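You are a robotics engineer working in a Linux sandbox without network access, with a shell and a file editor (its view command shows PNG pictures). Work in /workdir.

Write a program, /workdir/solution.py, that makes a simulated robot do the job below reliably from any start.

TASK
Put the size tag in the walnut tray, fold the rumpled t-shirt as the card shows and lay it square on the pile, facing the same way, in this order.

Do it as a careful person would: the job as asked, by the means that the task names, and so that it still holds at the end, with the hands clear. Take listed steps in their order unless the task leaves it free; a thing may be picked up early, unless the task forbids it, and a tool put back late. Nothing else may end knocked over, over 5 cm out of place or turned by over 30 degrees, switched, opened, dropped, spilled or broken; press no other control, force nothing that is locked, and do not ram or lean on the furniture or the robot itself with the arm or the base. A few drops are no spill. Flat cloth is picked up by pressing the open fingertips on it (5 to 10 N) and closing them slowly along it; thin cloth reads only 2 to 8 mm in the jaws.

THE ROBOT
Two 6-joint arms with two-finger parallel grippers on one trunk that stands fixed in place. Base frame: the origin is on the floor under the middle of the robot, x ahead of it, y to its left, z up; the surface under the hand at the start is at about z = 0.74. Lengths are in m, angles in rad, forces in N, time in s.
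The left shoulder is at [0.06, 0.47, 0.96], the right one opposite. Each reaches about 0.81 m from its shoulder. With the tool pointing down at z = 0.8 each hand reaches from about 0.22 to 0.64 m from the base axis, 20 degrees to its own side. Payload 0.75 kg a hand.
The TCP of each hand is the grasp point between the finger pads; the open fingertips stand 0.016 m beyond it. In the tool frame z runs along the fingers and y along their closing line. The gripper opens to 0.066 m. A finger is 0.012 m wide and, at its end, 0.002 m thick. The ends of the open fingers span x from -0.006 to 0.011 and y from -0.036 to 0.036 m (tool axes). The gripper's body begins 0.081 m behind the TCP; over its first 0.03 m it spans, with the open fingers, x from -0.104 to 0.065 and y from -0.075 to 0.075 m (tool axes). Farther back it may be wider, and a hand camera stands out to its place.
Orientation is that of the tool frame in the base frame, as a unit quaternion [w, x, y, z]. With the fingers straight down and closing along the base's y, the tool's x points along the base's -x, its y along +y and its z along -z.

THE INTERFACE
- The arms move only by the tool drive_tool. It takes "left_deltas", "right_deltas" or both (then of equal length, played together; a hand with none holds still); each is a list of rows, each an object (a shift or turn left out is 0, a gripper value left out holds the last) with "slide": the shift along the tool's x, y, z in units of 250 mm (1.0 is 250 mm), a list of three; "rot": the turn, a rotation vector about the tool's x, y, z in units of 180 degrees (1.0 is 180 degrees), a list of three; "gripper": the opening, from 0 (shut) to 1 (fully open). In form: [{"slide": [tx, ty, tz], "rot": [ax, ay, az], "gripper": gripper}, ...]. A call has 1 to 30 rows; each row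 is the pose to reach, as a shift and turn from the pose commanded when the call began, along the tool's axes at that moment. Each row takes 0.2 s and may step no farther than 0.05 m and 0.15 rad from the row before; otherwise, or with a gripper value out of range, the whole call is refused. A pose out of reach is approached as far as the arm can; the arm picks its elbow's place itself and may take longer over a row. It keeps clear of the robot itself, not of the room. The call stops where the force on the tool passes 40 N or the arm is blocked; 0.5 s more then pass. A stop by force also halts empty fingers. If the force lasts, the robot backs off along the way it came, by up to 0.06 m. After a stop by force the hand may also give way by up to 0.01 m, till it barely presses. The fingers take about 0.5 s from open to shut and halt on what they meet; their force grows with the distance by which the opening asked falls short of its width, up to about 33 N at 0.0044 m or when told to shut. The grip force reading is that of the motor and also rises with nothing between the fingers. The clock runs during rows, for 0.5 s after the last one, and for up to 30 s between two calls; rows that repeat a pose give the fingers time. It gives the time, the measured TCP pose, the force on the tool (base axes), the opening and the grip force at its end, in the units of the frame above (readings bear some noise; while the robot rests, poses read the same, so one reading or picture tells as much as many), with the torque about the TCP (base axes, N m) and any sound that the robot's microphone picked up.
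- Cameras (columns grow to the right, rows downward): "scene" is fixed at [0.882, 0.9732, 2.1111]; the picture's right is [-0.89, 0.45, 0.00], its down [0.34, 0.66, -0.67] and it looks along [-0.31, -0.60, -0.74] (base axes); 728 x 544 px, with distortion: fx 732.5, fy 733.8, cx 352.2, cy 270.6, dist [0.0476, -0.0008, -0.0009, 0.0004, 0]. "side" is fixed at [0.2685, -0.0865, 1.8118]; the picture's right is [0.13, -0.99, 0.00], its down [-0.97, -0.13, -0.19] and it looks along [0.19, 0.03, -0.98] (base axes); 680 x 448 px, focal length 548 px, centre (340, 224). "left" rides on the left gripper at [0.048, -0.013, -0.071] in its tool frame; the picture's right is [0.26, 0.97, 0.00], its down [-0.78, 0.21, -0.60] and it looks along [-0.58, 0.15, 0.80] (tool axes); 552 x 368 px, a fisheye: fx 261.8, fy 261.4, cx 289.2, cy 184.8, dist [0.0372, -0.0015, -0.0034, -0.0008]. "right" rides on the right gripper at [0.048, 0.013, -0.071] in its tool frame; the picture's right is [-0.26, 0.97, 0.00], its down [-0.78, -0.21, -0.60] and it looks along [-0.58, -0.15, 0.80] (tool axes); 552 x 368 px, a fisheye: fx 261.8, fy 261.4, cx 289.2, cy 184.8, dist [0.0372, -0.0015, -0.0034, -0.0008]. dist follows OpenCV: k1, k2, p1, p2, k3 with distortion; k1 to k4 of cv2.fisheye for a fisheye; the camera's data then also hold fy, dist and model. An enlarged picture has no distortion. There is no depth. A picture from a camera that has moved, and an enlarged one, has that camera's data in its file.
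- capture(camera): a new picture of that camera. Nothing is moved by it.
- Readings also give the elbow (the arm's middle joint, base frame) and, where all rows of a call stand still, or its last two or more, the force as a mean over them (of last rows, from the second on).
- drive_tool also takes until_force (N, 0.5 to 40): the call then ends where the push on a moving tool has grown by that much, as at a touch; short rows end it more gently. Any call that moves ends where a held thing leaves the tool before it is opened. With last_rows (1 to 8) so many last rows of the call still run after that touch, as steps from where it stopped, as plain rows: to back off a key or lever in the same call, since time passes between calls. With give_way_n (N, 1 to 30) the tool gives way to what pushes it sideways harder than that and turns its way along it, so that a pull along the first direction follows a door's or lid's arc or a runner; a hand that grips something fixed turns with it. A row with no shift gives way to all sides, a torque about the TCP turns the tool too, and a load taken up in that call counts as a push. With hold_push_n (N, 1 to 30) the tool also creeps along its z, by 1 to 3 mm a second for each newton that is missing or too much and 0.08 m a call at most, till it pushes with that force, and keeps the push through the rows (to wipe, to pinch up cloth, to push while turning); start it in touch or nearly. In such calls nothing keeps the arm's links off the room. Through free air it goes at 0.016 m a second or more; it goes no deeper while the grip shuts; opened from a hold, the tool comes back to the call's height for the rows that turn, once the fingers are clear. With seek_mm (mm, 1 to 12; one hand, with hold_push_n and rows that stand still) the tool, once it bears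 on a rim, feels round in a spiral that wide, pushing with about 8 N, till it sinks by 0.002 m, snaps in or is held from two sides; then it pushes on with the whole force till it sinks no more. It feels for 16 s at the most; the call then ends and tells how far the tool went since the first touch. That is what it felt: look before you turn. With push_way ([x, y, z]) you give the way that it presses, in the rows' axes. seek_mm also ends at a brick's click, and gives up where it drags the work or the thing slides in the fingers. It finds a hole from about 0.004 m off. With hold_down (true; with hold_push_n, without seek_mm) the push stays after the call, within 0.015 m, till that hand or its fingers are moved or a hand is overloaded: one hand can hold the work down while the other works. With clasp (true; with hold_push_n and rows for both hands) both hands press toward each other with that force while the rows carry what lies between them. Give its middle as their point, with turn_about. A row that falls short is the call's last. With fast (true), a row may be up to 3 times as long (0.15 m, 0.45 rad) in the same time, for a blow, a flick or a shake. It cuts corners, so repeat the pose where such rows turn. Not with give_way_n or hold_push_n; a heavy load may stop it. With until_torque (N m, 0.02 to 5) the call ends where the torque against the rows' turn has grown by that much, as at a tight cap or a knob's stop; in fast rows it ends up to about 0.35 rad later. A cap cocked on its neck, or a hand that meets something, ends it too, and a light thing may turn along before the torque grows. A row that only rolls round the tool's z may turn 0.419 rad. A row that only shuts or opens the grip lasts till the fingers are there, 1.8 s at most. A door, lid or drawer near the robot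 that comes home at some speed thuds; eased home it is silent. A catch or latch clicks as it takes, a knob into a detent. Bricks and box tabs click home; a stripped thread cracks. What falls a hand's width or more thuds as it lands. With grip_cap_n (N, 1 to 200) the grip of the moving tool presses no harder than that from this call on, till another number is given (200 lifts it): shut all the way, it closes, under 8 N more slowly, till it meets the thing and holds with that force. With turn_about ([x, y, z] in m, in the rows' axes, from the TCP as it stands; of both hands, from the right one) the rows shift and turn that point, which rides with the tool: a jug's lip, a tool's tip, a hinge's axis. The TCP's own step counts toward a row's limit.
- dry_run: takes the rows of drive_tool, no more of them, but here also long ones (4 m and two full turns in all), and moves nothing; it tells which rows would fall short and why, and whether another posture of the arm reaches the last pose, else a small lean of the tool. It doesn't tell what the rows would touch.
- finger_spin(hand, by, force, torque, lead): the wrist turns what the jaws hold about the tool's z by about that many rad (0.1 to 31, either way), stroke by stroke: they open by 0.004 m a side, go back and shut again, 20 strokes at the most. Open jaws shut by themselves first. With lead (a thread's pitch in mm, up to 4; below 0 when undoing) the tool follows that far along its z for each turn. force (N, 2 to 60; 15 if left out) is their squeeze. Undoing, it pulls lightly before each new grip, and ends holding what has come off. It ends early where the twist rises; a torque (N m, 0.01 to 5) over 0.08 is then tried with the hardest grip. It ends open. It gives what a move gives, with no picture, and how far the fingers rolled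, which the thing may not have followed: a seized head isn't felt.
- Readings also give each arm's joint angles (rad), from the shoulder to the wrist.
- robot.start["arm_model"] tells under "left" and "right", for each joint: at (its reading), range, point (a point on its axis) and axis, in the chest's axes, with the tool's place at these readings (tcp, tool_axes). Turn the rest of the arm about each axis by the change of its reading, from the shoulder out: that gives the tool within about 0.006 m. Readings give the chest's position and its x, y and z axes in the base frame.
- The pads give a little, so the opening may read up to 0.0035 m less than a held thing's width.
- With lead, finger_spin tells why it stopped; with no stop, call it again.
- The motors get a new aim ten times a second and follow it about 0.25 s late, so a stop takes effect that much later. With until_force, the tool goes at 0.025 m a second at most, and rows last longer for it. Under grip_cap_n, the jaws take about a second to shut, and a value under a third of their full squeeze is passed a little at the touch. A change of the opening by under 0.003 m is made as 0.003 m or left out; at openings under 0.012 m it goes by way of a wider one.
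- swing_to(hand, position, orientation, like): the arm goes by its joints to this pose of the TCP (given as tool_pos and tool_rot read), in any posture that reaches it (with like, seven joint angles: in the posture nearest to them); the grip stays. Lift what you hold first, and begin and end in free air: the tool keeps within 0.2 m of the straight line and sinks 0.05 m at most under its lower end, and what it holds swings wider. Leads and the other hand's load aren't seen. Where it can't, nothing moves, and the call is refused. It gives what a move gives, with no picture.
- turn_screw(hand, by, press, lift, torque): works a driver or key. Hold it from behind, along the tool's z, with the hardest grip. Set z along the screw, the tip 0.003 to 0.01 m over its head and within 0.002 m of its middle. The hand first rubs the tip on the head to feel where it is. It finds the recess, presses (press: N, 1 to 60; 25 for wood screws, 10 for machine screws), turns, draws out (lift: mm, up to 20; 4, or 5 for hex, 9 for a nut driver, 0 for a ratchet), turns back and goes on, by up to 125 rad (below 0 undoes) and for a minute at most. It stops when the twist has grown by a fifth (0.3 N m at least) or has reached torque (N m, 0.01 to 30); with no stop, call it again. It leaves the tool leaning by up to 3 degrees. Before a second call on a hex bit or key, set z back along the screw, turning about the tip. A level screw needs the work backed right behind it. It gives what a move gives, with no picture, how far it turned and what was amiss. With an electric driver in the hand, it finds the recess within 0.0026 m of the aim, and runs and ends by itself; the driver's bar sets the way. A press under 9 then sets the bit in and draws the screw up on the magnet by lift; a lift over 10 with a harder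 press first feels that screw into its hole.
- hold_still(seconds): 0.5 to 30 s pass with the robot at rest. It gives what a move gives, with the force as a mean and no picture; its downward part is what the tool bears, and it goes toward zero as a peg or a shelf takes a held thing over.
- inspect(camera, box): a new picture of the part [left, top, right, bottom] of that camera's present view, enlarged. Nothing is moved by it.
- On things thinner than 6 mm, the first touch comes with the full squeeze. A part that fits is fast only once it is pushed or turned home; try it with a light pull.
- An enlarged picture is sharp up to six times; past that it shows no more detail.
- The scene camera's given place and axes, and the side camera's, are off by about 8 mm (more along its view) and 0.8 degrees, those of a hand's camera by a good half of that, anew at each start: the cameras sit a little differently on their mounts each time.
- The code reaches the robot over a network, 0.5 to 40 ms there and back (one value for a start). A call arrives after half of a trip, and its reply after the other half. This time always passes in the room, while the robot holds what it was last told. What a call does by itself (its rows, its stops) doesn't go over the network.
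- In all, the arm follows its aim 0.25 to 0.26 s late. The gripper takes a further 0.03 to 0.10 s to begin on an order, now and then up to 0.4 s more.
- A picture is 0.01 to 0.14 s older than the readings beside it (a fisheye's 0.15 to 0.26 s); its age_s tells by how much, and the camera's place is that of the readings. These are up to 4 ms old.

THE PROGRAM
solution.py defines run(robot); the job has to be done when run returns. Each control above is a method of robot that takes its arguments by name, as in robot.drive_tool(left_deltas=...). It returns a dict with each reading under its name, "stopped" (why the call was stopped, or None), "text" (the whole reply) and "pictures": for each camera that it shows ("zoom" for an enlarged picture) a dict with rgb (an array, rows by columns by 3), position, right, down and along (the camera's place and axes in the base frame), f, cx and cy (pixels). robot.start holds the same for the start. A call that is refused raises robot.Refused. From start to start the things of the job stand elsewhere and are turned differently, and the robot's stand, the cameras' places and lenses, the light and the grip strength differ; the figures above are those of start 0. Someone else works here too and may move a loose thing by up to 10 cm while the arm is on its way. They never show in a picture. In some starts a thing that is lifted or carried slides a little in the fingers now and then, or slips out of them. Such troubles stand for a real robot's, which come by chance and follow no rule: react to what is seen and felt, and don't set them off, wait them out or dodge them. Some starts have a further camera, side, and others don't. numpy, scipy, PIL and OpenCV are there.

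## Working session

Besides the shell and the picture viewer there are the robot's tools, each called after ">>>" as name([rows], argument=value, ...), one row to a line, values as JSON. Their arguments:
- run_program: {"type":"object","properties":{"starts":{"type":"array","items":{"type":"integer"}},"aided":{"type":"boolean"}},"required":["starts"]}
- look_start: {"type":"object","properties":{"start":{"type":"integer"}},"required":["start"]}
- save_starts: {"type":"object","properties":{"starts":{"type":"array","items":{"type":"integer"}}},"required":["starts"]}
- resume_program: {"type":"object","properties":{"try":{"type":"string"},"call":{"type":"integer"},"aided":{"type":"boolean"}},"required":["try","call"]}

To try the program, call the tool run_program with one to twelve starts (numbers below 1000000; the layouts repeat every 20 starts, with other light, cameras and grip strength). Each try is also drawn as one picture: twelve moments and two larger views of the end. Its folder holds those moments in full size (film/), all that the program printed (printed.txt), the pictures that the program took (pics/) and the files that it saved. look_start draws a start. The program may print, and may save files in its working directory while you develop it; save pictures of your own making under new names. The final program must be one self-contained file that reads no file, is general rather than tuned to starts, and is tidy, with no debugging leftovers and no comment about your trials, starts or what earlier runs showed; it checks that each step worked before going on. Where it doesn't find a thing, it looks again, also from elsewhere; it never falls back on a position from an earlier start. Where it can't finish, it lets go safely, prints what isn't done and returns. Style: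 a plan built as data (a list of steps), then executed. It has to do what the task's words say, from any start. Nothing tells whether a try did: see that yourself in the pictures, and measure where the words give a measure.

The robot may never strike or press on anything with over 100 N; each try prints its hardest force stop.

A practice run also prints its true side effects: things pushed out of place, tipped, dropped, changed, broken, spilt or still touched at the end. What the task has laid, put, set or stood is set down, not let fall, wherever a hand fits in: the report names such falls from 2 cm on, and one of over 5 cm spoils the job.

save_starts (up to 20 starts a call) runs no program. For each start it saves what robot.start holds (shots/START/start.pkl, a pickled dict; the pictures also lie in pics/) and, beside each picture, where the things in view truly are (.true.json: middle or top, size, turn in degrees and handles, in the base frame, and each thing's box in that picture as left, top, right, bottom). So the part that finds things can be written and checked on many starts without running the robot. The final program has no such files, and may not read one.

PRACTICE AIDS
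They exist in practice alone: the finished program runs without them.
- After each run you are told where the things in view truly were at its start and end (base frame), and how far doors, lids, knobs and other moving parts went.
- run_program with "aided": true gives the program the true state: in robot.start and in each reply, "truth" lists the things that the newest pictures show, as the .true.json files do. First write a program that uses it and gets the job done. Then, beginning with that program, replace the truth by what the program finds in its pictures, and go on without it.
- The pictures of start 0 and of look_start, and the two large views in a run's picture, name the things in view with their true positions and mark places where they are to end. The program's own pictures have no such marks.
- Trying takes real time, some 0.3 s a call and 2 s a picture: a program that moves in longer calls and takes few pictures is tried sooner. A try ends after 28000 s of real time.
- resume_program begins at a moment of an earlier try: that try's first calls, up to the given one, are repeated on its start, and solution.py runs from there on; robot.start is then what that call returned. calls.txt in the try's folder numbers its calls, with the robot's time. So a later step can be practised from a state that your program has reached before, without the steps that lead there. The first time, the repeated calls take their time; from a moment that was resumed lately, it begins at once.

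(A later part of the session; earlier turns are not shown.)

```bash
cd /workdir/dev; awk '/# -+ the pile/,/# -+ folding the shirt/' core_023.py; cat t_push.py; cat exp024.py | tail -n 150
```

```text
# ---------------------------------------------------------------- the pile


def strokes(pile, goal):
    """Pushes that bring the pile nearer its goal: the pile's poses on the way, the fingertips' places and their headings."""
    shift, turning = goal.middle - pile.middle, wrap(goal.angle - pile.angle)
    for side, most in product(range(4), (0.5, 0.2)):
        facing, depth, margin = pile.angle + side * np.pi / 2, PILE_SIZE[side % 2] / 2, PILE_SIZE[1 - side % 2] / 2 - 0.045
        forward = shift @ way(facing)
        if forward < 0.008:
            continue
        spin = np.clip(turning, -4.5 * forward, 4.5 * forward)
        wanted = wrap(heading(shift) - facing - spin / 2)
        slant = np.clip(wanted, -most, most)  # so far friction carries the pile sideways; the rest is steered, in a bow
        bow = np.clip((wanted - slant) * np.pi / 2, *vec(-1, 1) * (4.5 * forward - abs(spin)) / np.pi)
        parts = np.linspace(0, 1, 2 + int(forward / 0.02))
        turns = spin * parts + bow * np.sin(np.pi * parts)
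        track = np.cumsum([(0, 0)] + [way(facing + slant + t) for t in (turns[1:] + turns[:-1]) / 2], axis=0)
        piles = [pile.moved(pile.middle + xy, pile.angle + t) for xy, t in zip(track * (shift @ track[-1]) / (track[-1] @ track[-1]), turns)]
        beside = np.clip(-depth * np.tan(slant) - 0.005 * spin / forward, -margin, margin)
        yield piles, np.array([Box(p.middle, facing + t).world(-depth, beside) for p, t in zip(piles, turns)]), facing + turns


Push = namedtuple("Push", "cost hand poses facings end")


def pushes(body, pile, goal):
    """The best push for each hand and each side of the pile; its cost is mostly what it leaves of the way."""
    best = {}
    for (piles, places, facings), hand, lean, flip in product(strokes(pile, goal), HANDS, (0.0, 0.1, 0.2, 0.35, 0.55, 0.8), (0, 1)):
        bearing = body.arms[hand].bearing(places[0])
        yaws = facings - facings[0] + bearing + wrap(facings[0] + flip * np.pi - bearing)
        poses = level(places, TABLE + 0.009, yaws, lean * (1 - 2 * flip))
        fits = body.fits(hand, poses, 1.0) & body.arms[hand].reaches(shifted(poses, -0.008 * UP))
        count, key = np.argmin(np.r_[fits, False]), (hand, facings[0])
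        if count > 1:
            end = piles[count - 1]
            cost = np.linalg.norm(goal.middle - end.middle) + 0.1 * abs(wrap(goal.angle - end.angle)) + 0.03 * abs(lean - 0.35) + 0.003 * flip
            start = body.eased(hand, shifted(poses[0], -0.035 * way(facings[0])), 1.0) if key not in best or cost < best[key].cost else None
            if start is not None:
                best[key] = Push(cost, hand, np.vstack([start, poses[:count]]), facings[:count], end)
    return sorted(best.values(), key=lambda push: push.cost)


def best_push(body, pile, goal):
    """The push that gets there, or else the one after which a second gets nearest."""
    options = pushes(body, pile, goal)
    if not options:
        raise Failed("the pile lies out of reach")
    if options[0].cost < 0.03:
        return options[0]
    return min(options, key=lambda push: 0.1 * push.cost + min(p.cost for p in [push] + pushes(body, push.end, goal)))


def push_pile(scene, goal):
    """One push with the open fingertips, low against the pile's side."""
    body = scene.body
    body.room.pop("pile", None)
    _, hand, poses, facings, end = best_push(body, scene.pile, goal)
    TRACE("push", hand, scene.pile, "to", end, "goal", goal, poses[1], poses[-1])
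    body.alone(hand, raised(poses[0], CARRYING), 1.0)
    if body.arrive(hand, poses[0]):
        body.move({hand: list(shifted(poses[1:], (body.aim(hand)[2] - poses[0][2]) * UP))}, step=0.03)
        scene.pile = end
    TRACE("pushed", body.pose(hand) - poses[-1], body.state[hand + "_force"])
    away = shifted(body.aim(hand), -0.025 * way(facings[-1]))
    body.move({hand: [away, raised(away, CARRYING)]})


def stretch_to(scene, pile):
    """How far the left hand has to reach to lay the shirt on the pile there."""
    return np.linalg.norm(pile.world(-0.094, -0.115) - scene.body.arms["left"].shoulder[:2])


def laying_place(scene):
    """Where both hands can lay the shirt on the pile, as far as may be from the shirt."""
    places = (Box((max(0.405, scene.edge + 0.125), y), -0.3, PILE_SIZE) for y in np.arange(-0.2, 0.1, 0.002))
    return next(place for place in places if stretch_to(scene, place) < 0.708)


def fetch_pile(scene):
    if "pile" not in scene.homes:
        frame = scene.see_pile()
        if frame and abs(wrap(frame.angle - scene.pile.angle)) > np.pi / 2:
            scene.pile = scene.pile.moved(scene.pile.middle, wrap(scene.pile.angle + np.pi))
        scene.homes["pile"] = scene.pile
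    push_pile(scene, laying_place(scene))


def pile_fetched(scene):
    scene.see_pile()
    if stretch_to(scene, scene.pile) > 0.732 or not scene.pile.near(laying_place(scene), 0.055, 0.25):
        return False
    frame = scene.shirt and scene.shirt.frame
    return not frame or pinch_poses(scene.body, seam_spots(frame, SECOND_SIDE, (-0.034, -0.187)), TABLE, 0.72) is not None


def return_pile(scene):
    if "pile" in scene.homes:
        push_pile(scene, scene.homes["pile"])


def pile_back(scene):
    scene.see_pile()
    return scene.pile.near(scene.homes.get("pile", scene.pile), 0.024, 0.25)


# ---------------------------------------------------------------- folding the shirt
import sys,numpy as np,core as C
from core import *
for k in sys.argv[2:]:
    print('==',k); rows=[]
    def flush():
        if not rows: return
        R=np.array(rows); t0=R[0]
        o=[]
        for r in R[1:]:
            B=Box(r[7:9],r[9]); T=Box(r[4:6],r[6])
            o.append('%d,%d z%d a%d'%(*(1000*B.local(r[:2])),1000*(r[2]-0.74),np.degrees(wrap(r[9]-r[3],np.pi/2) if KIND!='c' else wrap(r[9]-r[3]+np.pi/4,np.pi/2))))
        e=R[-1]; d=(e[4:6]+e[7:9]-t0[4:6]-t0[7:9])/2
        print('   tip in pile:',' | '.join(o)); print('   moved %.3f dir %.0f turn top %.0f bottom %.0f  shear'%(np.linalg.norm(d),np.degrees(heading(d)),np.degrees(e[6]-t0[6]),np.degrees(e[9]-t0[9])),(1000*Box(t0[7:9],t0[9]).local(t0[4:6])).round(),(1000*Box(e[7:9],e[9]).local(e[4:6])).round(),'F',e[10:])
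        rows.clear()
    for l in open(f'/workdir/runs/{sys.argv[1]}_start{k}/log.txt'):
        if l.startswith(' D'): rows.append([float(x) for x in l.split()[2:]])
        elif l.startswith('S'): flush(); KIND=l.split()[1]; print(l.strip().replace(', [0.215 0.183]','').replace('Box',''))
        elif not l.startswith(('pile','real')): print(l.strip()[:100])
    flush()
import sys; sys.path.insert(0,'/workdir/dev')
from devkit import *
import core as C
def truth(r):
    r.capture(camera='scene'); T=r.T
    return [Box(T[k]['centre'][:2],np.radians(T[k]['yaw']+90),(0.229,0.189)) for k in ('top','bottom')]
def note(r,b,tag):
    t,m=truth(r); p=b.pose('right'); tip=p[:3]+0.016*frame_of(p)[1][:,2]
    log(' D',tag,*np.round(np.r_[tip,p[3],t.middle,t.angle,m.middle,m.angle],4),*b.state['right_force'])
def stroke(r,b,kind,k,slant,spin,length,beside,lean=0.3,z=0.015):
    """k: direction index in the pile's frame, in 45 degree steps"""
    t,m=truth(r); P=Box((t.middle+m.middle)/2,m.angle+wrap(t.angle-m.angle)/2,(0.215,0.183)); h='right'; facing=P.angle+k*np.pi/4
    if k%2: c=P.world(-np.sign(np.cos(k*np.pi/4))*0.1075,-np.sign(np.sin(k*np.pi/4))*0.0915)+0.033*way(facing)
    else: c=P.middle-P.size[(k//2)%2]/2*way(facing)+beside*way(facing+np.pi/2)
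    travel=heading(P.middle-c)+slant if k%2 else facing+slant
    n=int(length/0.01); turns=spin*0.01*np.arange(n+1); mids=P.middle+np.cumsum([(0,0)]+[0.01*way(travel+a) for a in turns[1:]],axis=0)
    places=np.array([mid+turn(UP*a)[:2,:2]@(c-P.middle) for mid,a in zip(mids,turns)])
    be=b.arms[h].bearing(c); best=None
    for flip in (0,1):
        for ln in (lean,0.15,0.0,-0.12,0.55):
            poses=level(places,TABLE+z,turns+be+wrap(facing+flip*np.pi-be),ln*(1-2*flip)); start=shifted(poses[0],-0.035*way(facing)*(1.5 if k%2 else 1))
            ok=b.fits(h,np.vstack([start,poses]),1.0); cnt=np.argmin(np.r_[ok,False])
            if best is None or cnt>best[0]+2: best=(cnt,poses,start,ln,flip)
    cnt,poses,start,ln,flip=best; log('S',kind,k,slant,spin,length,beside,'lean',ln,flip,'rows',cnt-1,'of',n+1,'pile',P,'travel',round(np.degrees(travel)))
    if cnt<5: return
    poses=poses[:cnt-1]; b.move({h:[raised(start,0.885)]},1.0); b.arrive(h,start); dz=b.aim(h)[2]-start[2]; note(r,b,0)
    for i in range(0,len(poses),3):
        ok=b.move({h:list(shifted(poses[max(i-2,0):i+1],dz*UP))},step=0.03); note(r,b,i+1)
        if not ok: break
    away=shifted(b.aim(h),-0.025*way(facing)); b.move({h:[away,raised(away,0.885)]})
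def drag(r,b,along,across,depth,shift):
    t,m=truth(r); h='right'; xy=t.world(along,across); P=pinch_poses(b,{h:(xy,heading(shift))},PILE_TOP,1.0); log('S drag',along,across,depth,shift,'pile',t)
    b.move({h:[raised(P[h],0.9)]},1.0); b.arrive(h,shifted(P[h],0.004*UP)); note(r,b,0); a=shifted(b.aim(h),-(depth+0.004)*UP); b.nudge({h:a}); note(r,b,1)
    for f in (0.33,0.67,1): b.move({h:[shifted(a,f*np.array(shift))]},step=0.02); note(r,b,f)
    b.move({h:[raised(b.aim(h),0.9)]})
T={
 0:[('s',2,0.3,0,0.15,0),('s',6,0.3,0,0.15,0),('s',2,0.15,0,0.15,0),('s',6,-0.3,0,0.15,0),('d',-0.075,-0.03,0.008,(-0.06,0.0))],
 5:[('c',3,0,0,0.15,0),('c',7,0,0,0.15,0),('c',3,-0.2,0,0.15,0),('c',7,-0.2,0,0.15,0),('d',0.07,-0.03,0.014,(0.0,0.08))],
 9:[('c',3,0,0,0.18,0),('c',7,0,0,0.15,0),('c',3,0.2,0,0.15,0),('c',7,0.2,0,0.15,0)],
 17:[('c',3,0,-2,0.18,0),('c',7,0,2,0.18,0),('c',3,0,2,0.15,0),('c',7,0,-2,0.15,0)],
 18:[('c',3,0,1,0.18,0),('c',7,-0.2,-1,0.15,0),('s',2,0.3,0,0.15,-0.028),('s',6,0.3,0,0.15,-0.028)],
 4:[('c',3,0,0,0.15,0),('c',7,-0.2,0,0.15,0),('s',4,0,0,0.09,0.04),('d',-0.075,-0.03,0.014,(-0.09,0.0))],
 8:[('d',-0.075,-0.03,0.005,(-0.06,0.03)),('d',0.07,-0.03,0.02,(0.0,0.08)),('s',6,0,4,0.12,-0.02),('s',2,0,-4,0.15,0.02)],
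 19:[('s',2,0,6,0.12,-0.04),('s',6,0,-6,0.12,0.04),('s',2,0,4,0.12,0),('s',6,0,-4,0.12,0)],
 16:[('s',2,0.3,0,0.24,-0.028),('s',6,0.45,0,0.21,-0.044),('s',2,-0.3,0,0.21,0.028),('s',0,0,0,0.09,0)],
 13:[('s',2,0,0,0.15,0.03),('s',6,0,0,0.15,0.03),('c',1,0,0,0.12,0),('c',5,0,0,0.12,0)],
 7:[('s',2,0.15,-3,0.18,0),('s',6,0.15,3,0.18,0),('s',2,-0.15,-3,0.15,0),('s',6,-0.15,3,0.15,0)],
 6:[('c',1,0,0,0.12,0),('c',5,0,0,0.09,0),('s',0,0.2,0,0.09,0),('s',4,-0.2,0,0.09,0)],
}
@guarded
def run(r):
    C.TRACE=lambda *a:None
    b=Body(r); sc=Scene(b); sc.survey(); log('pile',sc.pile,truth(r)); b.room.pop('pile'); b.room.pop('heap',None); sc.views([{}])
    for t in T[startno()%20]:
        try: drag(r,b,*t[1:]) if t[0]=='d' else stroke(r,b,*t)
        except Failed as e: log('FAILED',e)
```

```bash
cd /workdir/dev; ls ../runs | grep 024 | tr '\n' ' '; python3 t_push.py 024 $(ls ../runs | grep '024_start' | sed 's/024_start//' | tr '\n' ' ') 2>&1 | grep -v "tip in pile" | cut -c1-200 | head -120
```

```text
024_start0 024_start13 024_start16 024_start17 024_start18 024_start19 024_start4 024_start5 024_start6 024_start7 024_start8 024_start9 == 0
S s 2 0.3 0 0.15 0 lean 0.3 0 rows 16 of 16 pile ([ 0.5045 -0.4075], 23.0) travel 130
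   moved 0.147 dir 118 turn top 1 bottom 3  shear [-9. -4.] [-8.  6.] F [ 7.4  0.3 -3.5]
S s 6 0.3 0 0.15 0 lean 0.3 0 rows 16 of 16 pile ([ 0.435 -0.278], 25.0) travel 312
   moved 0.141 dir -61 turn top -4 bottom -4  shear [-8.  6.] [-11.   2.] F [-5.6 -1.6  2.8]
S s 2 0.15 0 0.15 0 lean 0.3 0 rows 16 of 16 pile ([ 0.5035 -0.401 ], 21.0) travel 120
   moved 0.152 dir 114 turn top 2 bottom 1  shear [-11.   2.] [-12.   4.] F [ 7.   0.1 -3.1]
S s 6 -0.3 0 0.15 0 lean 0.3 0 rows 16 of 16 pile ([ 0.442 -0.262], 22.5) travel 275
   moved 0.141 dir -74 turn top -3 bottom -2  shear [-11.   4.] [-14.   1.] F [ 4.4  3.5 -3.6]
S drag -0.075 -0.03 0.008 (-0.06, 0.0) pile ([ 0.475 -0.399], 20.0, [0.229 0.189])
   moved 0.039 dir -165 turn top -9 bottom -9  shear [-14.   1.] [-15.  -5.] F [ 9.5 -0.6  7.4]
== 13
S s 2 0 0 0.15 0.03 lean 0.3 0 rows 16 of 16 pile ([ 0.4235 -0.362 ], 17.0) travel 107
   moved 0.159 dir 105 turn top 1 bottom 2  shear [-11.  -7.] [-10.   1.] F [ 5.7  1.1 -4.7]
S s 6 0 0 0.15 0.03 lean 0.3 0 rows 16 of 16 pile ([ 0.382 -0.208], 18.5) travel 288
   moved 0.140 dir -73 turn top -4 bottom -3  shear [-10.   1.] [-11.  -3.] F [ 5.7  5.  -3.9]
S c 1 0 0 0.12 0 lean 0.3 0 rows 13 of 13 pile ([ 0.424 -0.342], 15.0) travel 54
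   moved 0.127 dir 53 turn top -3 bottom -4  shear [-11.  -3.] [-4. -2.] F [-6.5 -3.3  5.5]
S c 5 0 0 0.12 0 lean 0.3 0 rows -1 of 13 pile ([ 0.501 -0.24 ], 11.5) travel -129
== 16
S s 2 0.3 0 0.24 -0.028 lean 0.3 0 rows 25 of 25 pile ([ 0.4095 -0.53  ], 2.0) travel 109
   moved 0.234 dir 95 turn top 0 bottom 3  shear [-11.  -6.] [-15.  -1.] F [ 6.2 -0.9 -4.1]
S s 6 0.45 0 0.21 -0.044 lean 0.3 0 rows 22 of 22 pile ([ 0.3875 -0.297 ], 4.0) travel 300
   moved 0.190 dir -82 turn top -3 bottom -3  shear [-15.  -1.] [-14.  -1.] F [-0.9  0.7 -1.7]
S s 2 -0.3 0 0.21 0.028 lean 0.3 0 rows 22 of 22 pile ([ 0.415  -0.4845], 1.0) travel 74
   moved 0.199 dir 83 turn top 3 bottom 3  shear [-14.  -1.] [-12.   1.] F [-6.1 -4.9  7.9]
S s 0 0 0 0.09 0 lean 0.3 0 rows 10 of 10 pile ([ 0.44  -0.287], 4.0) travel 4
   moved 0.086 dir 10 turn top 3 bottom 3  shear [-12.   1.] [-2. -3.] F [-11.   -3.5  10.1]
== 17
S c 3 0 -2 0.18 0 lean 0.3 0 rows 19 of 19 pile ([ 0.4975 -0.4625], -14.5) travel 126
   moved 0.182 dir 121 turn top 0 bottom -1  shear [-9. -2.] [-9. -1.] F [ 6.5 -1.2 -2.5]
S c 7 0 2 0.18 0 lean 0.3 0 rows 19 of 19 pile ([ 0.4025 -0.307 ], -15.0) travel -54
   moved 0.188 dir -39 turn top 21 bottom 21  shear [-9. -1.] [ -6. -10.] F [-3.8 -0.5  1.9]
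S c 3 0 2 0.15 0 lean 0.3 0 rows -1 of 16 pile ([ 0.5485 -0.426 ], 6.0) travel 147
S c 7 0 -2 0.15 0 lean 0.3 0 rows 16 of 16 pile ([ 0.5485 -0.426 ], 6.0) travel -33
   moved 0.157 dir -35 turn top -10 bottom -9  shear [ -6. -10.] [-5. -2.] F [-8.9  0.7  3.5]
== 18
S c 3 0 1 0.18 0 lean 0.3 0 rows 19 of 19 pile ([ 0.4815 -0.4195], -31.5) travel 109
   moved 0.181 dir 121 turn top 23 bottom 23  shear [-6. -7.] [-10.   4.] F [ 8.1  0.9 -2.6]
S c 7 -0.2 -1 0.15 0 lean 0.3 0 rows 16 of 16 pile ([ 0.3885 -0.264 ], -8.5) travel -59
   moved 0.151 dir -60 turn top -2 bottom -3  shear [-10.   4.] [-4.  1.] F [ 5.   4.3 -3.6]
S s 2 0.3 0 0.15 -0.028 lean 0.3 0 rows 16 of 16 pile ([ 0.465 -0.394], -10.5) travel 97
   moved 0.146 dir 95 turn top 2 bottom 2  shear [-4.  1.] [-9. 12.] F [-2.  -2.5  2.1]
S s 6 0.3 0 0.15 -0.028 lean 0.3 0 rows 16 of 16 pile ([ 0.4535 -0.2485], -8.5) travel 279
   moved 0.144 dir -92 turn top -4 bottom -1  shear [-9. 12.] [-9.  6.] F [ 5.7  4.5 -3.7]
== 19
S s 2 0 6 0.12 -0.04 lean 0.3 0 rows 13 of 13 pile ([ 0.519  -0.4045], -3.5) travel 86
   moved 0.097 dir 106 turn top 39 bottom 37  shear [-10.  -2.] [-9. 13.] F [-3.6 -4.6  6.9]
S s 6 0 -6 0.12 0.04 lean 0.3 0 rows 13 of 13 pile ([ 0.4875 -0.309 ], 35.0) travel 305
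   moved 0.101 dir -74 turn top -41 bottom -31  shear [-10.  16.] [-24.  -6.] F [-9.5  0.9  9.7]
S s 2 0 4 0.12 0 lean 0.3 0 rows 13 of 13 pile ([ 0.511  -0.4095], -0.0) travel 90
   moved 0.111 dir 105 turn top 30 bottom 25  shear [-26. -10.] [-26.   9.] F [-5.8 -3.2  5.6]
S s 6 0 -4 0.12 0 lean 0.3 0 rows 13 of 13 pile ([ 0.4815 -0.302 ], 27.5) travel 298
   moved 0.099 dir -74 turn top -29 bottom -27  shear [-26.   9.] [-31.  -5.] F [-5.3  3.9 10.7]
== 4
S c 3 0 0 0.15 0 lean 0.3 0 rows -1 of 16 pile ([ 0.5725 -0.345 ], -6.5) travel 134
S c 7 -0.2 0 0.15 0 lean 0.3 0 rows 16 of 16 pile ([ 0.5725 -0.345 ], -6.5) travel -57
   moved 0.130 dir -47 turn top 1 bottom 2  shear [-9.  1.] [ 4. -6.] F [-5.9  3.3 11.9]
S s 4 0 0 0.09 0.04 lean 0.3 0 rows -1 of 10 pile ([ 0.6595 -0.4435], -4.0) travel 176
S drag -0.075 -0.03 0.014 (-0.09, 0.0) pile ([ 0.661 -0.447], -3.0, [0.229 0.189])
   moved 0.077 dir -179 turn top -1 bottom -1  shear [ 4. -7.] [ 3. -6.] F [10.  1. 12.]
== 5
S c 3 0 0 0.15 0 lean 0.3 0 rows 16 of 16 pile ([ 0.455 -0.435], -20.5) travel 120
   moved 0.149 dir 128 turn top 14 bottom 14  shear [-9. -6.] [-9.  2.] F [ 5.7 -0.4 -3.4]
S c 7 0 0 0.15 0 lean 0.0 0 rows 16 of 16 pile ([ 0.3625 -0.318 ], -6.5) travel -46
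   moved 0.159 dir -42 turn top 7 bottom 5  shear [-9.  3.] [ 1. -5.] F [-5.7 -1.   3.1]
S c 3 -0.2 0 0.15 0 lean 0.15 0 rows 16 of 16 pile ([ 0.4805 -0.425 ], -0.5) travel 129
   moved 0.150 dir 135 turn top 16 bottom 11  shear [ 1. -6.] [-11.  -9.] F [ 6.8  0.5 -2.7]
S c 7 -0.2 0 0.15 0 lean -0.12 0 rows 16 of 16 pile ([ 0.374  -0.3185], 13.0) travel -37
STOPPED drive_tool 94.0 stopped in row 3 (right hand): the force on the tool passed its limit at 40 
   moved 0.130 dir -34 turn top -2 bottom -3  shear [-11. -10.] [ 13. -15.] F [ 3.2  1.  -0.6]
S drag 0.07 -0.03 0.014 (0.0, 0.08) pile ([ 0.489 -0.397], 16.0, [0.229 0.189])
   moved 0.058 dir 83 turn top 1 bottom 1  shear [ 13. -15.] [ 13. -16.] F [-5.5 -6.4 13.9]
== 6
S c 1 0 0 0.12 0 lean 0.0 0 rows 13 of 13 pile ([ 0.392  -0.3645], -7.5) travel 32
   moved 0.132 dir 28 turn top -4 bottom -1  shear [-10.   1.] [-1. 11.] F [-6.1 -3.1  4.4]
S c 5 0 0 0.09 0 lean 0.3 0 rows -1 of 10 pile ([ 0.5085 -0.3035], -10.0) travel -151
S s 0 0.2 0 0.09 0 lean 0.3 0 rows 10 of 10 pile ([ 0.5085 -0.3035], -10.0) travel 1
   moved 0.098 dir 2 turn top 3 bottom 4  shear [-1. 11.] [-1.  6.] F [-9.5 -2.3  7. ]
S s 4 -0.2 0 0.09 0 lean 0.3 0 rows -1 of 10 pile ([ 0.6055 -0.3   ], -6.5) travel 162
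== 7
S s 2 0.15 -3 0.18 0 lean 0.3 0 rows 19 of 19 pile ([ 0.512 -0.398], 25.5) travel 124
   moved 0.178 dir 103 turn top -30 bottom -28  shear [-7. -1.] [-8.  4.] F [ 4.   0.  -3.7]
S s 6 0.15 3 0.18 0 lean 0.15 0 rows 19 of 19 pile ([ 0.473  -0.2245], -3.5) travel 275
   moved 0.175 dir -68 turn top 28 bottom 29  shear [-8.  4.] [-9.  1.] F [ 7.5  4.3 -3.5]
S s 2 -0.15 -3 0.15 0 lean 0.3 0 rows 16 of 16 pile ([ 0.538  -0.3865], 25.0) travel 106
   moved 0.160 dir 105 turn top -23 bottom -24  shear [-9.  1.] [-11.   1.] F [ 8.   0.2 -4.2]
S s 6 -0.15 3 0.15 0 lean 0.15 0 rows 16 of 16 pile ([ 0.4965 -0.2315], 1.5) travel 263
   moved 0.139 dir -80 turn top 23 bottom 24  shear [-11.   1.] [-9. -0.] F [4.1 6.  0.2]
== 8
S drag -0.075 -0.03 0.005 (-0.06, 0.03) pile ([ 0.525 -0.356], -1.0, [0.229 0.189])
   moved 0.046 dir 173 turn top -9 bottom -9  shear [-11.  -3.] [-10.   1.] F [ 7.1 -0.7  6.2]
S drag 0.07 -0.03 0.02 (0.0, 0.08) pile ([ 0.478 -0.348], -11.0, [0.229 0.189])
   moved 0.051 dir 76 turn top 0 bottom 0  shear [-11.   0.] [-10.   1.] F [-4.3 -9.3 18.9]
S s 6 0 4 0.12 -0.02 lean 0.3 0 rows 13 of 13 pile ([ 0.4865 -0.29  ], -13.0) travel 257
   moved 0.112 dir -87 turn top 26 bottom 26  shear [-11.  -1.] [-14.  -6.] F [ 3.9  4.4 -2.7]
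S s 2 0 -4 0.15 0.02 lean 0.3 0 rows 16 of 16 pile ([ 0.492  -0.4015], 13.0) travel 103
   moved 0.155 dir 87 turn top -33 bottom -32  shear [-14.  -6.] [-10.   3.] F [ 3.2 -0.7 -3.7]
== 9
S c 3 0 0 0.18 0 lean 0.15 0 rows 19 of 19 pile ([ 0.5505 -0.4075], -21.5) travel 119
   moved 0.188 dir 123 turn top 7 bottom 6  shear [-7. -6.] [-9.  0.] F [ 7.9  0.8 -3.9]
S c 7 0 0 0.15 0 lean 0.3 0 rows 16 of 16 pile ([ 0.4495 -0.2495], -15.0) travel -54
   moved 0.151 dir -52 turn top 3 bottom 2  shear [-9.  0.] [-3. -1.] F [ 1.8  3.  -2.4]
S c 3 0.2 0 0.15 0 lean 0.0 0 rows 16 of 16 pile ([ 0.5425 -0.369 ], -12.5) travel 140
   moved 0.158 dir 140 turn top 3 bottom 1  shear [-3. -1.] [-13.   4.] F [ 7.5  1.  -3.4]
S c 7 0.2 0 0.15 0 lean 0.3 0 rows 16 of 16 pile ([ 0.421  -0.2675], -10.5) travel -38
   moved 0.141 dir -36 turn top -2 bottom -2  shear [-13.   4.] [ 6. -6.] F [-7.4  0.6 10. ]
```

```bash
cd /workdir/dev; cat world.py; cat ed.py build.py
```

```text
"""kinematic stand-in with a drawn table: checks reach, row limits and the flow of the plan in every layout"""
import sys,os,pickle,json,glob,numpy as np,cv2,time
sys.path.insert(0,'/workdir/dev')
import core as C, bench as Bn, devkit
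from mock import Mock,Refused
from core import Box,vec,way
EDGE={0:.198,1:.243,2:.192,3:.17,4:.297,5:.21,6:.177,7:.198,8:.195,9:.297,10:.297,11:.183,12:.249,13:.204,14:.25,15:.2,16:.21,17:.24,18:.18,19:.297}
HALF=np.array([(-.415,0),(-.415,.155),(-.17,.155),(-.175,.185),(-.09,.235),(-.025,.13),(-.003,.068),(.0135,.054),(0,0)])
HEAP=np.array([(-.104,.057),(-.06,.0),(-.06,-.05),(-.027,-.114),(.02,-.07),(.08,-.03),(.09,.04),(.05,.1),(-.03,.075)])
def inpoly(P,xy):
    o=P.min(0)-0.01; m=np.zeros((np.ceil((P.max(0)+0.01-o)/0.001)).astype(int),np.uint8); cv2.fillPoly(m,[np.int32((P-o)[:,::-1]/0.001)],1)
    i=((xy-o)/0.001+0.5).astype(int); ok=(i>=0).all(-1)&(i<m.shape).all(-1); r=np.zeros(len(xy),bool); r[ok]=m[i[ok,0],i[ok,1]]>0; return r
class World(Mock):
    def __init__(s,k):
        Mock.__init__(s,'022_start13'); T={}
        for f in glob.glob(f'/workdir/shots/{k%20}/pics/*.true.json'):
            T.update(devkit.things(json.load(open(f))))
        g=lambda n,o,size:Box(T[n]['centre'][:2],np.radians(T[n]['yaw']+o),size)
        s.tag=g('size tag',0,C.TAG_SIZE); s.pile=g('top',90,C.PILE_SIZE) if 'top' in T else Box(s.tag.middle+[0.024,-0.005],s.tag.angle+1.5,C.PILE_SIZE); s.tray=g('walnut tray',0,(.13,.13)) if 'walnut tray' in T else Box((.55,.4),0.2,(.13,.13))
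        s.heap=vec(*T['shirt']['centre'][:2]); s.edge=EDGE[k%20]; s.shirt=None; s.held={}; s.rays={}; s.home=(s.pile,s.tray)
        c=[t for n,t in T.items() if n.startswith('foldin')]; s.card=Box(c[0]['centre'][:2],np.radians(c[0]['yaw']+90),(0.16,0.43)) if c else Box((s.edge+0.58,0),0,(0.16,0.43))
    def state(s):
        d=Mock.state(s)
        for h in C.HANDS: p=s.pose[h][0].copy(); p[2]=max(p[2],0.757 if not hasattr(s,'pile') or s.pile.distance(p[:2])>-0.005 else 0.799); d[h+'_tool_pos']=p
        return d
    def hand(s,h): p=C.pose_of(*s.pose[h]); return Box(p[:2]+0.016*p[4:],p[3],(0,0)),p[2]
    def drive_tool(s,**k):
        before={h:s.hand(h) for h in C.HANDS}; g0=dict(s.g); Mock.drive_tool(s,**k)
        follow=lambda B,a,b:B.moved(b.world(*a.local(B.middle)),B.angle+C.wrap(b.angle-a.angle))
        for h in C.HANDS:
            (a,za),(b,zb)=before[h],s.hand(h); what=s.held.get(h)
            if what in('tag','tray'): s.tag=follow(s.tag,a,b)
            if what=='tray': s.tray=follow(s.tray,a,b)
            if s.g[h]>0.06 and za<0.7985 and zb<0.7985 and Bn.S.step in('fetch','pile'):
                on=s.shirt and s.shirt[1]=='lay'
                if on: s.shirt=(follow(s.shirt[0],a,b),'lay')
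                s.pile=follow(s.pile,a,b)
            if s.g[h]<0.004 and not what and zb<0.82: s.held[h]='tag' if s.tag.distance(b.middle)<-0.008 else 'tray' if abs(s.tray.distance(b.middle)+0.004)<0.012 else 'cloth'
            elif s.g[h]>0.004 and what and s.g[h]!=g0[h]:
                del s.held[h]
                if what=='cloth' and h=='right':
                    L=s.hand('left')[0].middle; m=(L+b.middle)/2; ang=C.heading(L-b.middle); st=Bn.S.step
                    if st=='spread': s.shirt=(Box(m-(0.345 if m[0]>0.5 else -0.02)*way(0),np.pi+0.15,(0,0)),st)
                    if st=='hem': s.shirt=(Box(m-0.2*way(0),np.pi,(0,0)),st)
                    if st=='side': s.shirt=(Box(b.middle+[0.07,-0.04],-np.pi/2,(0,0)),st)
                    if st=='lay': F=Box(m,ang-np.pi,(0,0)); s.shirt=(F.moved(F.world(0.11,-0.08)),st)
            if h in s.held: s.g[h]={'tag':0.038,'tray':0.006,'cloth':0.005}[s.held[h]]
        return s.state()
    def inspect(s,camera,box): return {'pictures':{}}
    def capture(s,camera):
        v=[v for v in s.V if v.hand==camera][0]; p,R=s.state()[camera+'_tool_pos'],s.pose[camera][1]; ax=v.mount_axes@R.T; pos=p+R@v.mount_place; F=s.field[camera]
        if camera not in s.rays: s.rays[camera]=v.rays(np.argwhere(F)[:,::-1])
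        d=s.rays[camera]@ax; d[:,2]=np.minimum(d[:,2],-0.05); hit=lambda z:pos[:2]+d[:,:2]*((z-pos[2])/d[:,2])[:,None]
        col=np.zeros((len(d),3)); col[:]=(180,165,135); xy=hit(0.74); col[xy[:,0]<s.edge]=(85,85,85); col[s.card.distance(xy)<0]=(190,190,190); G=(55,110,70)
        def pr(F,xy): m=np.nonzero(np.abs(xy-F.middle).max(1)<0.2)[0]; w=C.print_model(F.local(xy[m]))[:,None]; col[m]=col[m]*(1-w)+w*vec(230,225,200)
        def shirt(z):
            F,st=s.shirt; H=HALF.copy(); H[:,0]=np.maximum(H[:,0],-0.35 if st=='spread' else -0.205); P=np.r_[H,H[::-1]*[1,-1]]; P[:,1]=np.clip(P[:,1],-0.095 if st in('side','lay') else -1,0.095 if st=='lay' else 1)
            xy=hit(z); col[inpoly(F.world(*P.T),xy)]=G; pr(F,xy)
        if s.shirt is None: col[inpoly(HEAP+s.heap,hit(0.745))]=G
        elif s.shirt[1]!='lay': shirt(0.745)
        col[s.tray.distance(hit(0.758))<0]=(95,68,55); col[s.pile.distance(hit(0.765))<0]=G; pr(s.pile.moved(s.pile.world(0.104,0)),hit(0.782))
        if s.shirt and s.shirt[1]=='lay': shirt(0.794)
        xy=hit(0.8 if s.pile.distance(s.tag.middle)<0 else 0.76); col[s.tag.distance(xy)<0]=(205,172,125); l=s.tag.local(xy); col[(abs(l[:,0])<0.029)&(abs(l[:,1])<0.011)&(l[:,0]%0.008<0.005)]=(70,55,40)
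        rgb=v.rgb.copy(); rgb[F]=col
        return {'pictures':{camera:dict(rgb=rgb,position=pos,right=ax[0],down=ax[1],along=ax[2],f=v.focal[0],fy=v.focal[1],cx=v.centre[0],cy=v.centre[1],dist=v.lens[3::-1])}}
if __name__=='__main__':
    import builtins
    SETUP=__import__(os.environ['EXP']).setup if 'EXP' in os.environ else None
    for k in map(int,sys.argv[1:]):
        d=f'/tmp/world_start{k}'; os.makedirs(d,exist_ok=True); os.chdir(d); w=World(k); devkit._log=None; Bn.S.n=0
        C.calibrate=lambda *a:None; cf=C.clear_field; C.clear_field=lambda V:w.field[V[0].hand]; t=time.time(); Bn.bench(w,SETUP); C.clear_field=cf
        L=open('log.txt').read().split('\n'); print(k,'t',round(w.t),'cpu',round(time.time()-t),' '.join(l.split()[1]+('' if 'True' in l else '!') for l in L if l.startswith('result')),'| off',(1000*(w.pile.middle-w.home[0].middle)).round(),(1000*(w.tray.middle-w.home[1].middle)).round())
        if any('CRASH' in l for l in L): print('\n'.join(L[-9:]))
import glob
def path(f): return glob.glob(f'/workdir/dev/parts/{f}*')[0] if f[0].isdigit() else f
def sub(f,a,b):
    f=path(f); s=open(f).read(); assert s.count(a)>=1,(f,a); open(f,'w').write(s.replace(a,b,1))
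def between(f,a,b,new):
    f=path(f); s=open(f).read(); i=s.index(a); j=s.index(b,i+1) if b else len(s); open(f,'w').write(s[:i]+new+s[j:])
import glob,re,sys
src=''.join(open(f).read() for f in sorted(glob.glob('/workdir/dev/parts/*.py')))
open('/workdir/dev/core.py','w').write(src.rstrip('\n')+'\n')
lines=[l for l in src.split('\n') if not l.lstrip().startswith('TRACE(') and not l.endswith('# DEV')]
out=re.sub(r'\n\n\n+(    )',r'\n\n\1','\n'.join(lines)); out=re.sub(r'\n{4,}','\n\n\n',out).rstrip('\n')+'\n'
compile(out,'final','exec'); open('/workdir/dev/final.py','w').write(out)
```

```bash
cd /workdir/dev; ls ../runs | grep 023_ | tr '\n' ' '; echo; for d in ../runs/023_start*; do echo "== $d"; grep -E "^push |^pushed|^ *(T|truth)" $d/log.txt | sed -e 's/Box//g' -e 's/, \[0.208 0.18 *\]//g' | cut -c1-230; done | head -120
```

```text
023_start100 023_start102 023_start103 023_start104 023_start105 023_start106 023_start109 023_start114 023_start115 023_start116 023_start117 023_start118 
== ../runs/023_start100
push right ([ 0.4944 -0.4152], 24.5) to ([ 0.405 -0.12 ], -17.2) goal ([ 0.405 -0.12 ], -17.2) [ 0.5423 -0.4983  0.7661  1.9985 -0.1452  0.3185] [ 0.3856 -0.2139  0.7661  1.2708  0.1034  0.3344]
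pushed [-0.0022 -0.0018 -0.0024 -0.0049 -0.0095 -0.0007] [-4.2, -3.0, 0.3]
push right ([ 0.4249 -0.1194], -15.5) to ([ 0.4944 -0.4152], 24.5) goal ([ 0.4944 -0.4152], 24.5) [ 0.423  -0.0255  0.765  -1.8415 -0.     -0.    ] [ 0.4325 -0.3445  0.765  -1.1431  0.     -0.    ]
pushed [-0.0028  0.0099 -0.0077  0.0124 -0.0078  0.0118] [5.9, 5.0, 0.7]
== ../runs/023_start102
push right ([ 0.4217 -0.3052], 32.1) to ([ 0.405 -0.12 ], -10.7) goal ([ 0.405 -0.12 ], -17.2) [ 0.4459 -0.4027  0.7661  2.1306 -0.1858  0.2966] [ 0.3566 -0.2081  0.7661  1.3846  0.0648  0.344 ]
pushed [-0.0055 -0.0007 -0.0045 -0.0047 -0.0155  0.0002] [-1.5, -1.9, -1.9]
push right ([ 0.3952 -0.1105], -9.6) to ([ 0.4217 -0.3052], 32.1) goal ([ 0.4217 -0.3052], 32.1) [ 0.3968 -0.0179  0.7655 -1.7376 -0.0166 -0.0986] [ 0.3613 -0.2349  0.7655 -1.011   0.0531 -0.0847]
pushed [-0.0037  0.0056 -0.0083  0.0011 -0.0078  0.0003] [4.0, 4.9, -2.2]
push right ([ 0.444  -0.3145], 31.3) to ([ 0.4231 -0.3026], 32.1) goal ([ 0.4217 -0.3052], 32.1) [ 0.5387 -0.3687  0.7661  2.1162 -0.1816  0.2992] [ 0.5186 -0.3555  0.7661  2.1306 -0.1858  0.2966]
pushed [ 0.0049 -0.0122 -0.0074 -0.0428  0.0107  0.0121] [9.4, -2.0, 0.1]
== ../runs/023_start103
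push right ([ 0.4004 -0.2686], -23.2) to ([ 0.405 -0.12 ], -17.2) goal ([ 0.405 -0.12 ], -17.2) [ 0.3938 -0.3696  0.7661  1.1662  0.1378  0.3217] [ 0.409  -0.2212  0.7661  1.2708  0.1034  0.3344]
pushed [-0.0025 -0.005  -0.0016 -0.0086 -0.0119 -0.0099] [-5.5, -4.3, 2.0]
push right ([ 0.4332 -0.1326], -15.1) to ([ 0.405 -0.12 ], -17.2) goal ([ 0.405 -0.12 ], -17.2) [ 0.5313 -0.1803  0.7659  2.8775 -0.1931  0.0522] [ 0.5013 -0.1712  0.7659  2.8416 -0.1911  0.0591]
pushed [ 0.0043 -0.0124 -0.0044 -0.0208 -0.0126 -0.013 ] [12.2, 4.2, 0.5]
push right ([ 0.3868 -0.1196], -17.8) to ([ 0.4004 -0.2686], -23.2) goal ([ 0.4004 -0.2686], -23.2) [ 0.3773 -0.0187  0.7659 -1.8814 -0.0611 -0.1904] [ 0.4004 -0.1672  0.7659 -1.9754 -0.0787 -0.1839]
pushed [-0.0094  0.0093 -0.007   0.0297 -0.0134 -0.0059] [6.0, 8.7, -0.3]
== ../runs/023_start104
push right ([ 0.562  -0.3423], -5.1) to ([ 0.4442 -0.1031], -17.2) goal ([ 0.422 -0.114], -17.2) [ 0.5976 -0.4413  0.7661  1.4817  0.0311  0.3486] [ 0.4582 -0.2074  0.7661  1.2708  0.1034  0.3344]
pushed [ 0.0019 -0.0033 -0.0071 -0.0074 -0.0089  0.0046] [6.3, 0.7, 0.5]
push right ([ 0.4831 -0.1052], -18.8) to ([ 0.6402 -0.2659], -5.1) goal ([ 0.562  -0.3423], -5.1) [ 0.3939 -0.0274  0.7661 -0.3276  0.3314 -0.1126] [ 0.5351 -0.2113  0.7661 -0.0891  0.3486 -0.0311]
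pushed [-0.0569  0.0843 -0.007  -0.1411 -0.0208 -0.0486] [-4.0, -5.1, 0.8]
== ../runs/023_start105
push right ([ 0.4474 -0.4319], -19.0) to ([ 0.405 -0.12 ], -17.2) goal ([ 0.405 -0.12 ], -17.2) [ 0.458  -0.5366  0.7661  1.2386  0.1141  0.3309] [ 0.419  -0.2243  0.7661  1.2708  0.1034  0.3344]
pushed [-0.0008 -0.0019 -0.0027 -0.0071 -0.0086  0.001 ] [-3.8, -3.7, 2.9]
push right ([ 0.4506 -0.1301], -15.2) to ([ 0.405 -0.12 ], -17.2) goal ([ 0.405 -0.12 ], -17.2) [ 0.5518 -0.1545  0.765   2.8758 -0.      0.    ] [ 0.5053 -0.1478  0.765   2.8416 -0.      0.    ]
pushed [ 0.0092 -0.0096 -0.0058 -0.0045  0.     -0.0099] [10.5, 4.2, 3.1]
push right ([ 0.3888 -0.1157], -18.1) to ([ 0.4474 -0.4319], -19.0) goal ([ 0.4474 -0.4319], -19.0) [ 0.3713 -0.0119  0.7659  1.2552 -0.0621 -0.1901] [ 0.4316 -0.3279  0.7659  1.2386 -0.0652 -0.1891]
pushed [-0.0019  0.0006 -0.0083  0.0021 -0.0137 -0.0023] [6.2, 4.2, -3.0]
push right ([ 0.4035 -0.4369], -19.5) to ([ 0.4474 -0.4319], -19.0) goal ([ 0.4474 -0.4319], -19.0) [ 0.2904 -0.4446  0.765  -0.3405  0.     -0.    ] [ 0.3344 -0.4406  0.765  -0.3322  0.     -0.    ]
pushed [-0.0317 -0.0001 -0.0016  0.0366 -0.0157  0.0067] [3.1, -0.4, 5.3]
== ../runs/023_start106
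push right ([ 0.3775 -0.3623], -6.5) to ([ 0.405 -0.12 ], -17.2) goal ([ 0.405 -0.12 ], -17.2) [ 0.3713 -0.4577  0.7661  1.4568  0.0398  0.3477] [ 0.3812 -0.2126  0.7661  1.2708  0.1034  0.3344]
pushed [ 0.0003 -0.0016 -0.0017  0.0009 -0.0041  0.0012] [-2.9, -3.3, 3.1]
push right ([ 0.4174 -0.1117], -16.1) to ([ 0.3775 -0.3623], -6.5) goal ([ 0.3775 -0.3623], -6.5) [ 0.4358 -0.0234  0.765  -1.8512 -0.     -0.    ] [ 0.3809 -0.2721  0.765  -1.6848 -0.     -0.    ]
pushed [ 0.0007  0.0063 -0.0045  0.0062 -0.003   0.005 ] [3.4, 5.3, -0.1]
== ../runs/023_start109
push right ([ 0.5385 -0.4078], -20.4) to ([ 0.4231 -0.1136], -17.2) goal ([ 0.422 -0.114], -17.2) [ 0.5524 -0.5149  0.7661  1.2148  0.122   0.3281] [ 0.443  -0.2197  0.7661  1.2708  0.1034  0.3344]
pushed [-0.0003 -0.0017 -0.0071 -0.0051 -0.0143  0.003 ] [6.7, 1.3, -4.5]
push right ([ 0.4923 -0.1226], -26.0) to ([ 0.6295 -0.3539], -20.4) goal ([ 0.5385 -0.4078], -20.4) [ 0.4136 -0.0342  0.7661 -0.4536  0.3146 -0.1534] [ 0.5426 -0.2735  0.7661 -0.356   0.3281 -0.122 ]
pushed [-0.0092  0.0207 -0.0079  0.0288 -0.0064  0.0192] [2.6, 3.9, -0.8]
== ../runs/023_start114
push right ([ 0.4782 -0.2737], -3.1) to ([ 0.4106 -0.1176], -17.2) goal ([ 0.405 -0.12 ], -17.2) [ 0.5139 -0.3713  0.7661  1.5162  0.0191  0.3495] [ 0.4215 -0.2209  0.7661  1.2708  0.1034  0.3344]
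pushed [-0.0038 -0.0047 -0.0068 -0.0128 -0.0191 -0.0098] [5.5, 2.0, -2.0]
push right ([ 0.4375 -0.1261], -17.3) to ([ 0.4782 -0.2737], -3.1) goal ([ 0.4782 -0.2737], -3.1) [ 0.4145 -0.0229  0.7655 -1.873  -0.0298 -0.0955] [ 0.4305 -0.1794  0.7655 -1.6254 -0.0055 -0.0999]
pushed [-0.0092  0.0015 -0.0074  0.0153 -0.0221 -0.019 ] [6.4, 6.3, -1.8]
== ../runs/023_start115
push right ([ 0.4043 -0.282 ], -25.3) to ([ 0.405 -0.12 ], -17.2) goal ([ 0.405 -0.12 ], -17.2) [ 0.399  -0.3852  0.7661  1.1286  0.1498  0.3163] [ 0.4144 -0.2229  0.7661  1.2708  0.1034  0.3344]
pushed [ 0.0001  0.001  -0.0003 -0.0066  0.0009  0.0093] [-4.9, -2.1, 0.7]
push right ([ 0.4478 -0.1309], -15.8) to ([ 0.405 -0.12 ], -17.2) goal ([ 0.405 -0.12 ], -17.2) [ 0.5482 -0.1579  0.765   2.8651 -0.      0.    ] [ 0.5048 -0.1494  0.765   2.8416 -0.      0.    ]
pushed [ 0.0059 -0.0078 -0.0096 -0.0077 -0.0047  0.001 ] [10.1, 4.6, 0.9]
push right ([ 0.3854 -0.1076], -20.3) to ([ 0.4043 -0.282 ], -25.3) goal ([ 0.4043 -0.282 ], -25.3) [ 0.3731 -0.0071  0.765  -1.9248 -0.     -0.    ] [ 0.4009 -0.1808  0.765  -2.013  -0.     -0.    ]
pushed [-0.0039  0.0065 -0.0096  0.0019 -0.0097  0.005 ] [4.1, 6.8, -0.4]
push right ([ 0.379  -0.2926], -27.5) to ([ 0.4011 -0.2774], -25.3) goal ([ 0.4043 -0.282 ], -25.3) [ 0.3011 -0.3553  0.7655  1.0906  0.0462  0.0887] [ 0.3257 -0.343   0.7655  1.1286  0.0428  0.0904]
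pushed [-0.0008  0.0022 -0.0015 -0.0126  0.0051  0.0128] [-4.7, -2.4, 3.6]
== ../runs/023_start116
push right ([ 0.4059 -0.5319], 3.2) to ([ 0.405 -0.12 ], -17.2) goal ([ 0.405 -0.12 ], -17.2) [ 0.4181 -0.6268  0.7661  1.6262 -0.0194  0.3495] [ 0.3834 -0.2133  0.7661  1.2708  0.1034  0.3344]
pushed [-0.     -0.0038 -0.0024 -0.005  -0.0009 -0.0046] [-2.5, -2.5, 2.4]
push right ([ 0.4377 -0.1275], -16.0) to ([ 0.4059 -0.5319], 3.2) goal ([ 0.4059 -0.5319], 3.2) [ 0.4555 -0.039   0.765  -1.8493 -0.     -0.    ] [ 0.3937 -0.4424  0.765  -1.5154  0.     -0.    ]
pushed [ 0.0007  0.003  -0.0066  0.0041 -0.0081  0.0051] [6.3, 0.4, -4.2]
== ../runs/023_start117
push right ([ 0.4817 -0.4649], -13.3) to ([ 0.405 -0.12 ], -17.2) goal ([ 0.405 -0.12 ], -17.2) [ 0.5048 -0.5685  0.7661  1.3392  0.0803  0.3407] [ 0.421  -0.2249  0.7661  1.2708  0.1034  0.3344]
pushed [-0.0005 -0.0023 -0.001  -0.0046 -0.0002 -0.0011] [-4.4, -2.7, 2.6]
push right ([ 0.4522 -0.1306], -15.0) to ([ 0.405 -0.12 ], -17.2) goal ([ 0.405 -0.12 ], -17.2) [ 0.5532 -0.1554  0.765   2.8804 -0.      0.    ] [ 0.505  -0.1487  0.765   2.8416 -0.      0.    ]
pushed [ 0.011  -0.0123 -0.0077 -0.0245  0.0021 -0.0125] [11.1, 4.7, -0.8]
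push right ([ 0.3903 -0.1145], -18.1) to ([ 0.4817 -0.4649], -13.3) goal ([ 0.4817 -0.4649], -13.3) [ 0.3707 -0.0117  0.7655 -1.886  -0.031  -0.0951] [ 0.4535 -0.3641  0.7655 -1.8024 -0.023  -0.0973]
pushed [-0.0006  0.004  -0.0076 -0.0005 -0.0104 -0.0013] [5.1, 2.5, -1.8]
push right ([ 0.4265 -0.4658], -17.9) to ([ 0.4817 -0.4649], -13.3) goal ([ 0.4817 -0.4649], -13.3) [ 0.3157 -0.4705  0.765  -0.3118  0.     -0.    ] [ 0.3716 -0.4784  0.765  -0.2316  0.     -0.    ]
pushed [-0.0022  0.0038 -0.0019  0.0094 -0.0021  0.0072] [-6.2, 0.2, 1.5]
== ../runs/023_start118
push right ([ 0.4734 -0.418 ], -29.9) to ([ 0.4052 -0.12  ], -17.2) goal ([ 0.405 -0.12 ], -17.2) [ 0.4727 -0.5278  0.7661  1.0485  0.1746  0.3033] [ 0.4287 -0.2272  0.7661  1.2708  0.1034  0.3344]
pushed [ 0.0002  0.0008 -0.0061  0.0001 -0.0052  0.0021] [3.4, 1.2, -2.0]
push right ([ 0.5002 -0.1397], -32.6) to ([ 0.5994 -0.3617], -29.9) goal ([ 0.4734 -0.418 ], -29.9) [ 0.4323 -0.0428  0.7661 -0.5691  0.2948 -0.1886] [ 0.527  -0.2681  0.7661 -0.5223  0.3033 -0.1746]
pushed [-0.005   0.0163 -0.0066  0.0294 -0.0016  0.0133] [4.1, 5.5, 1.6]
```

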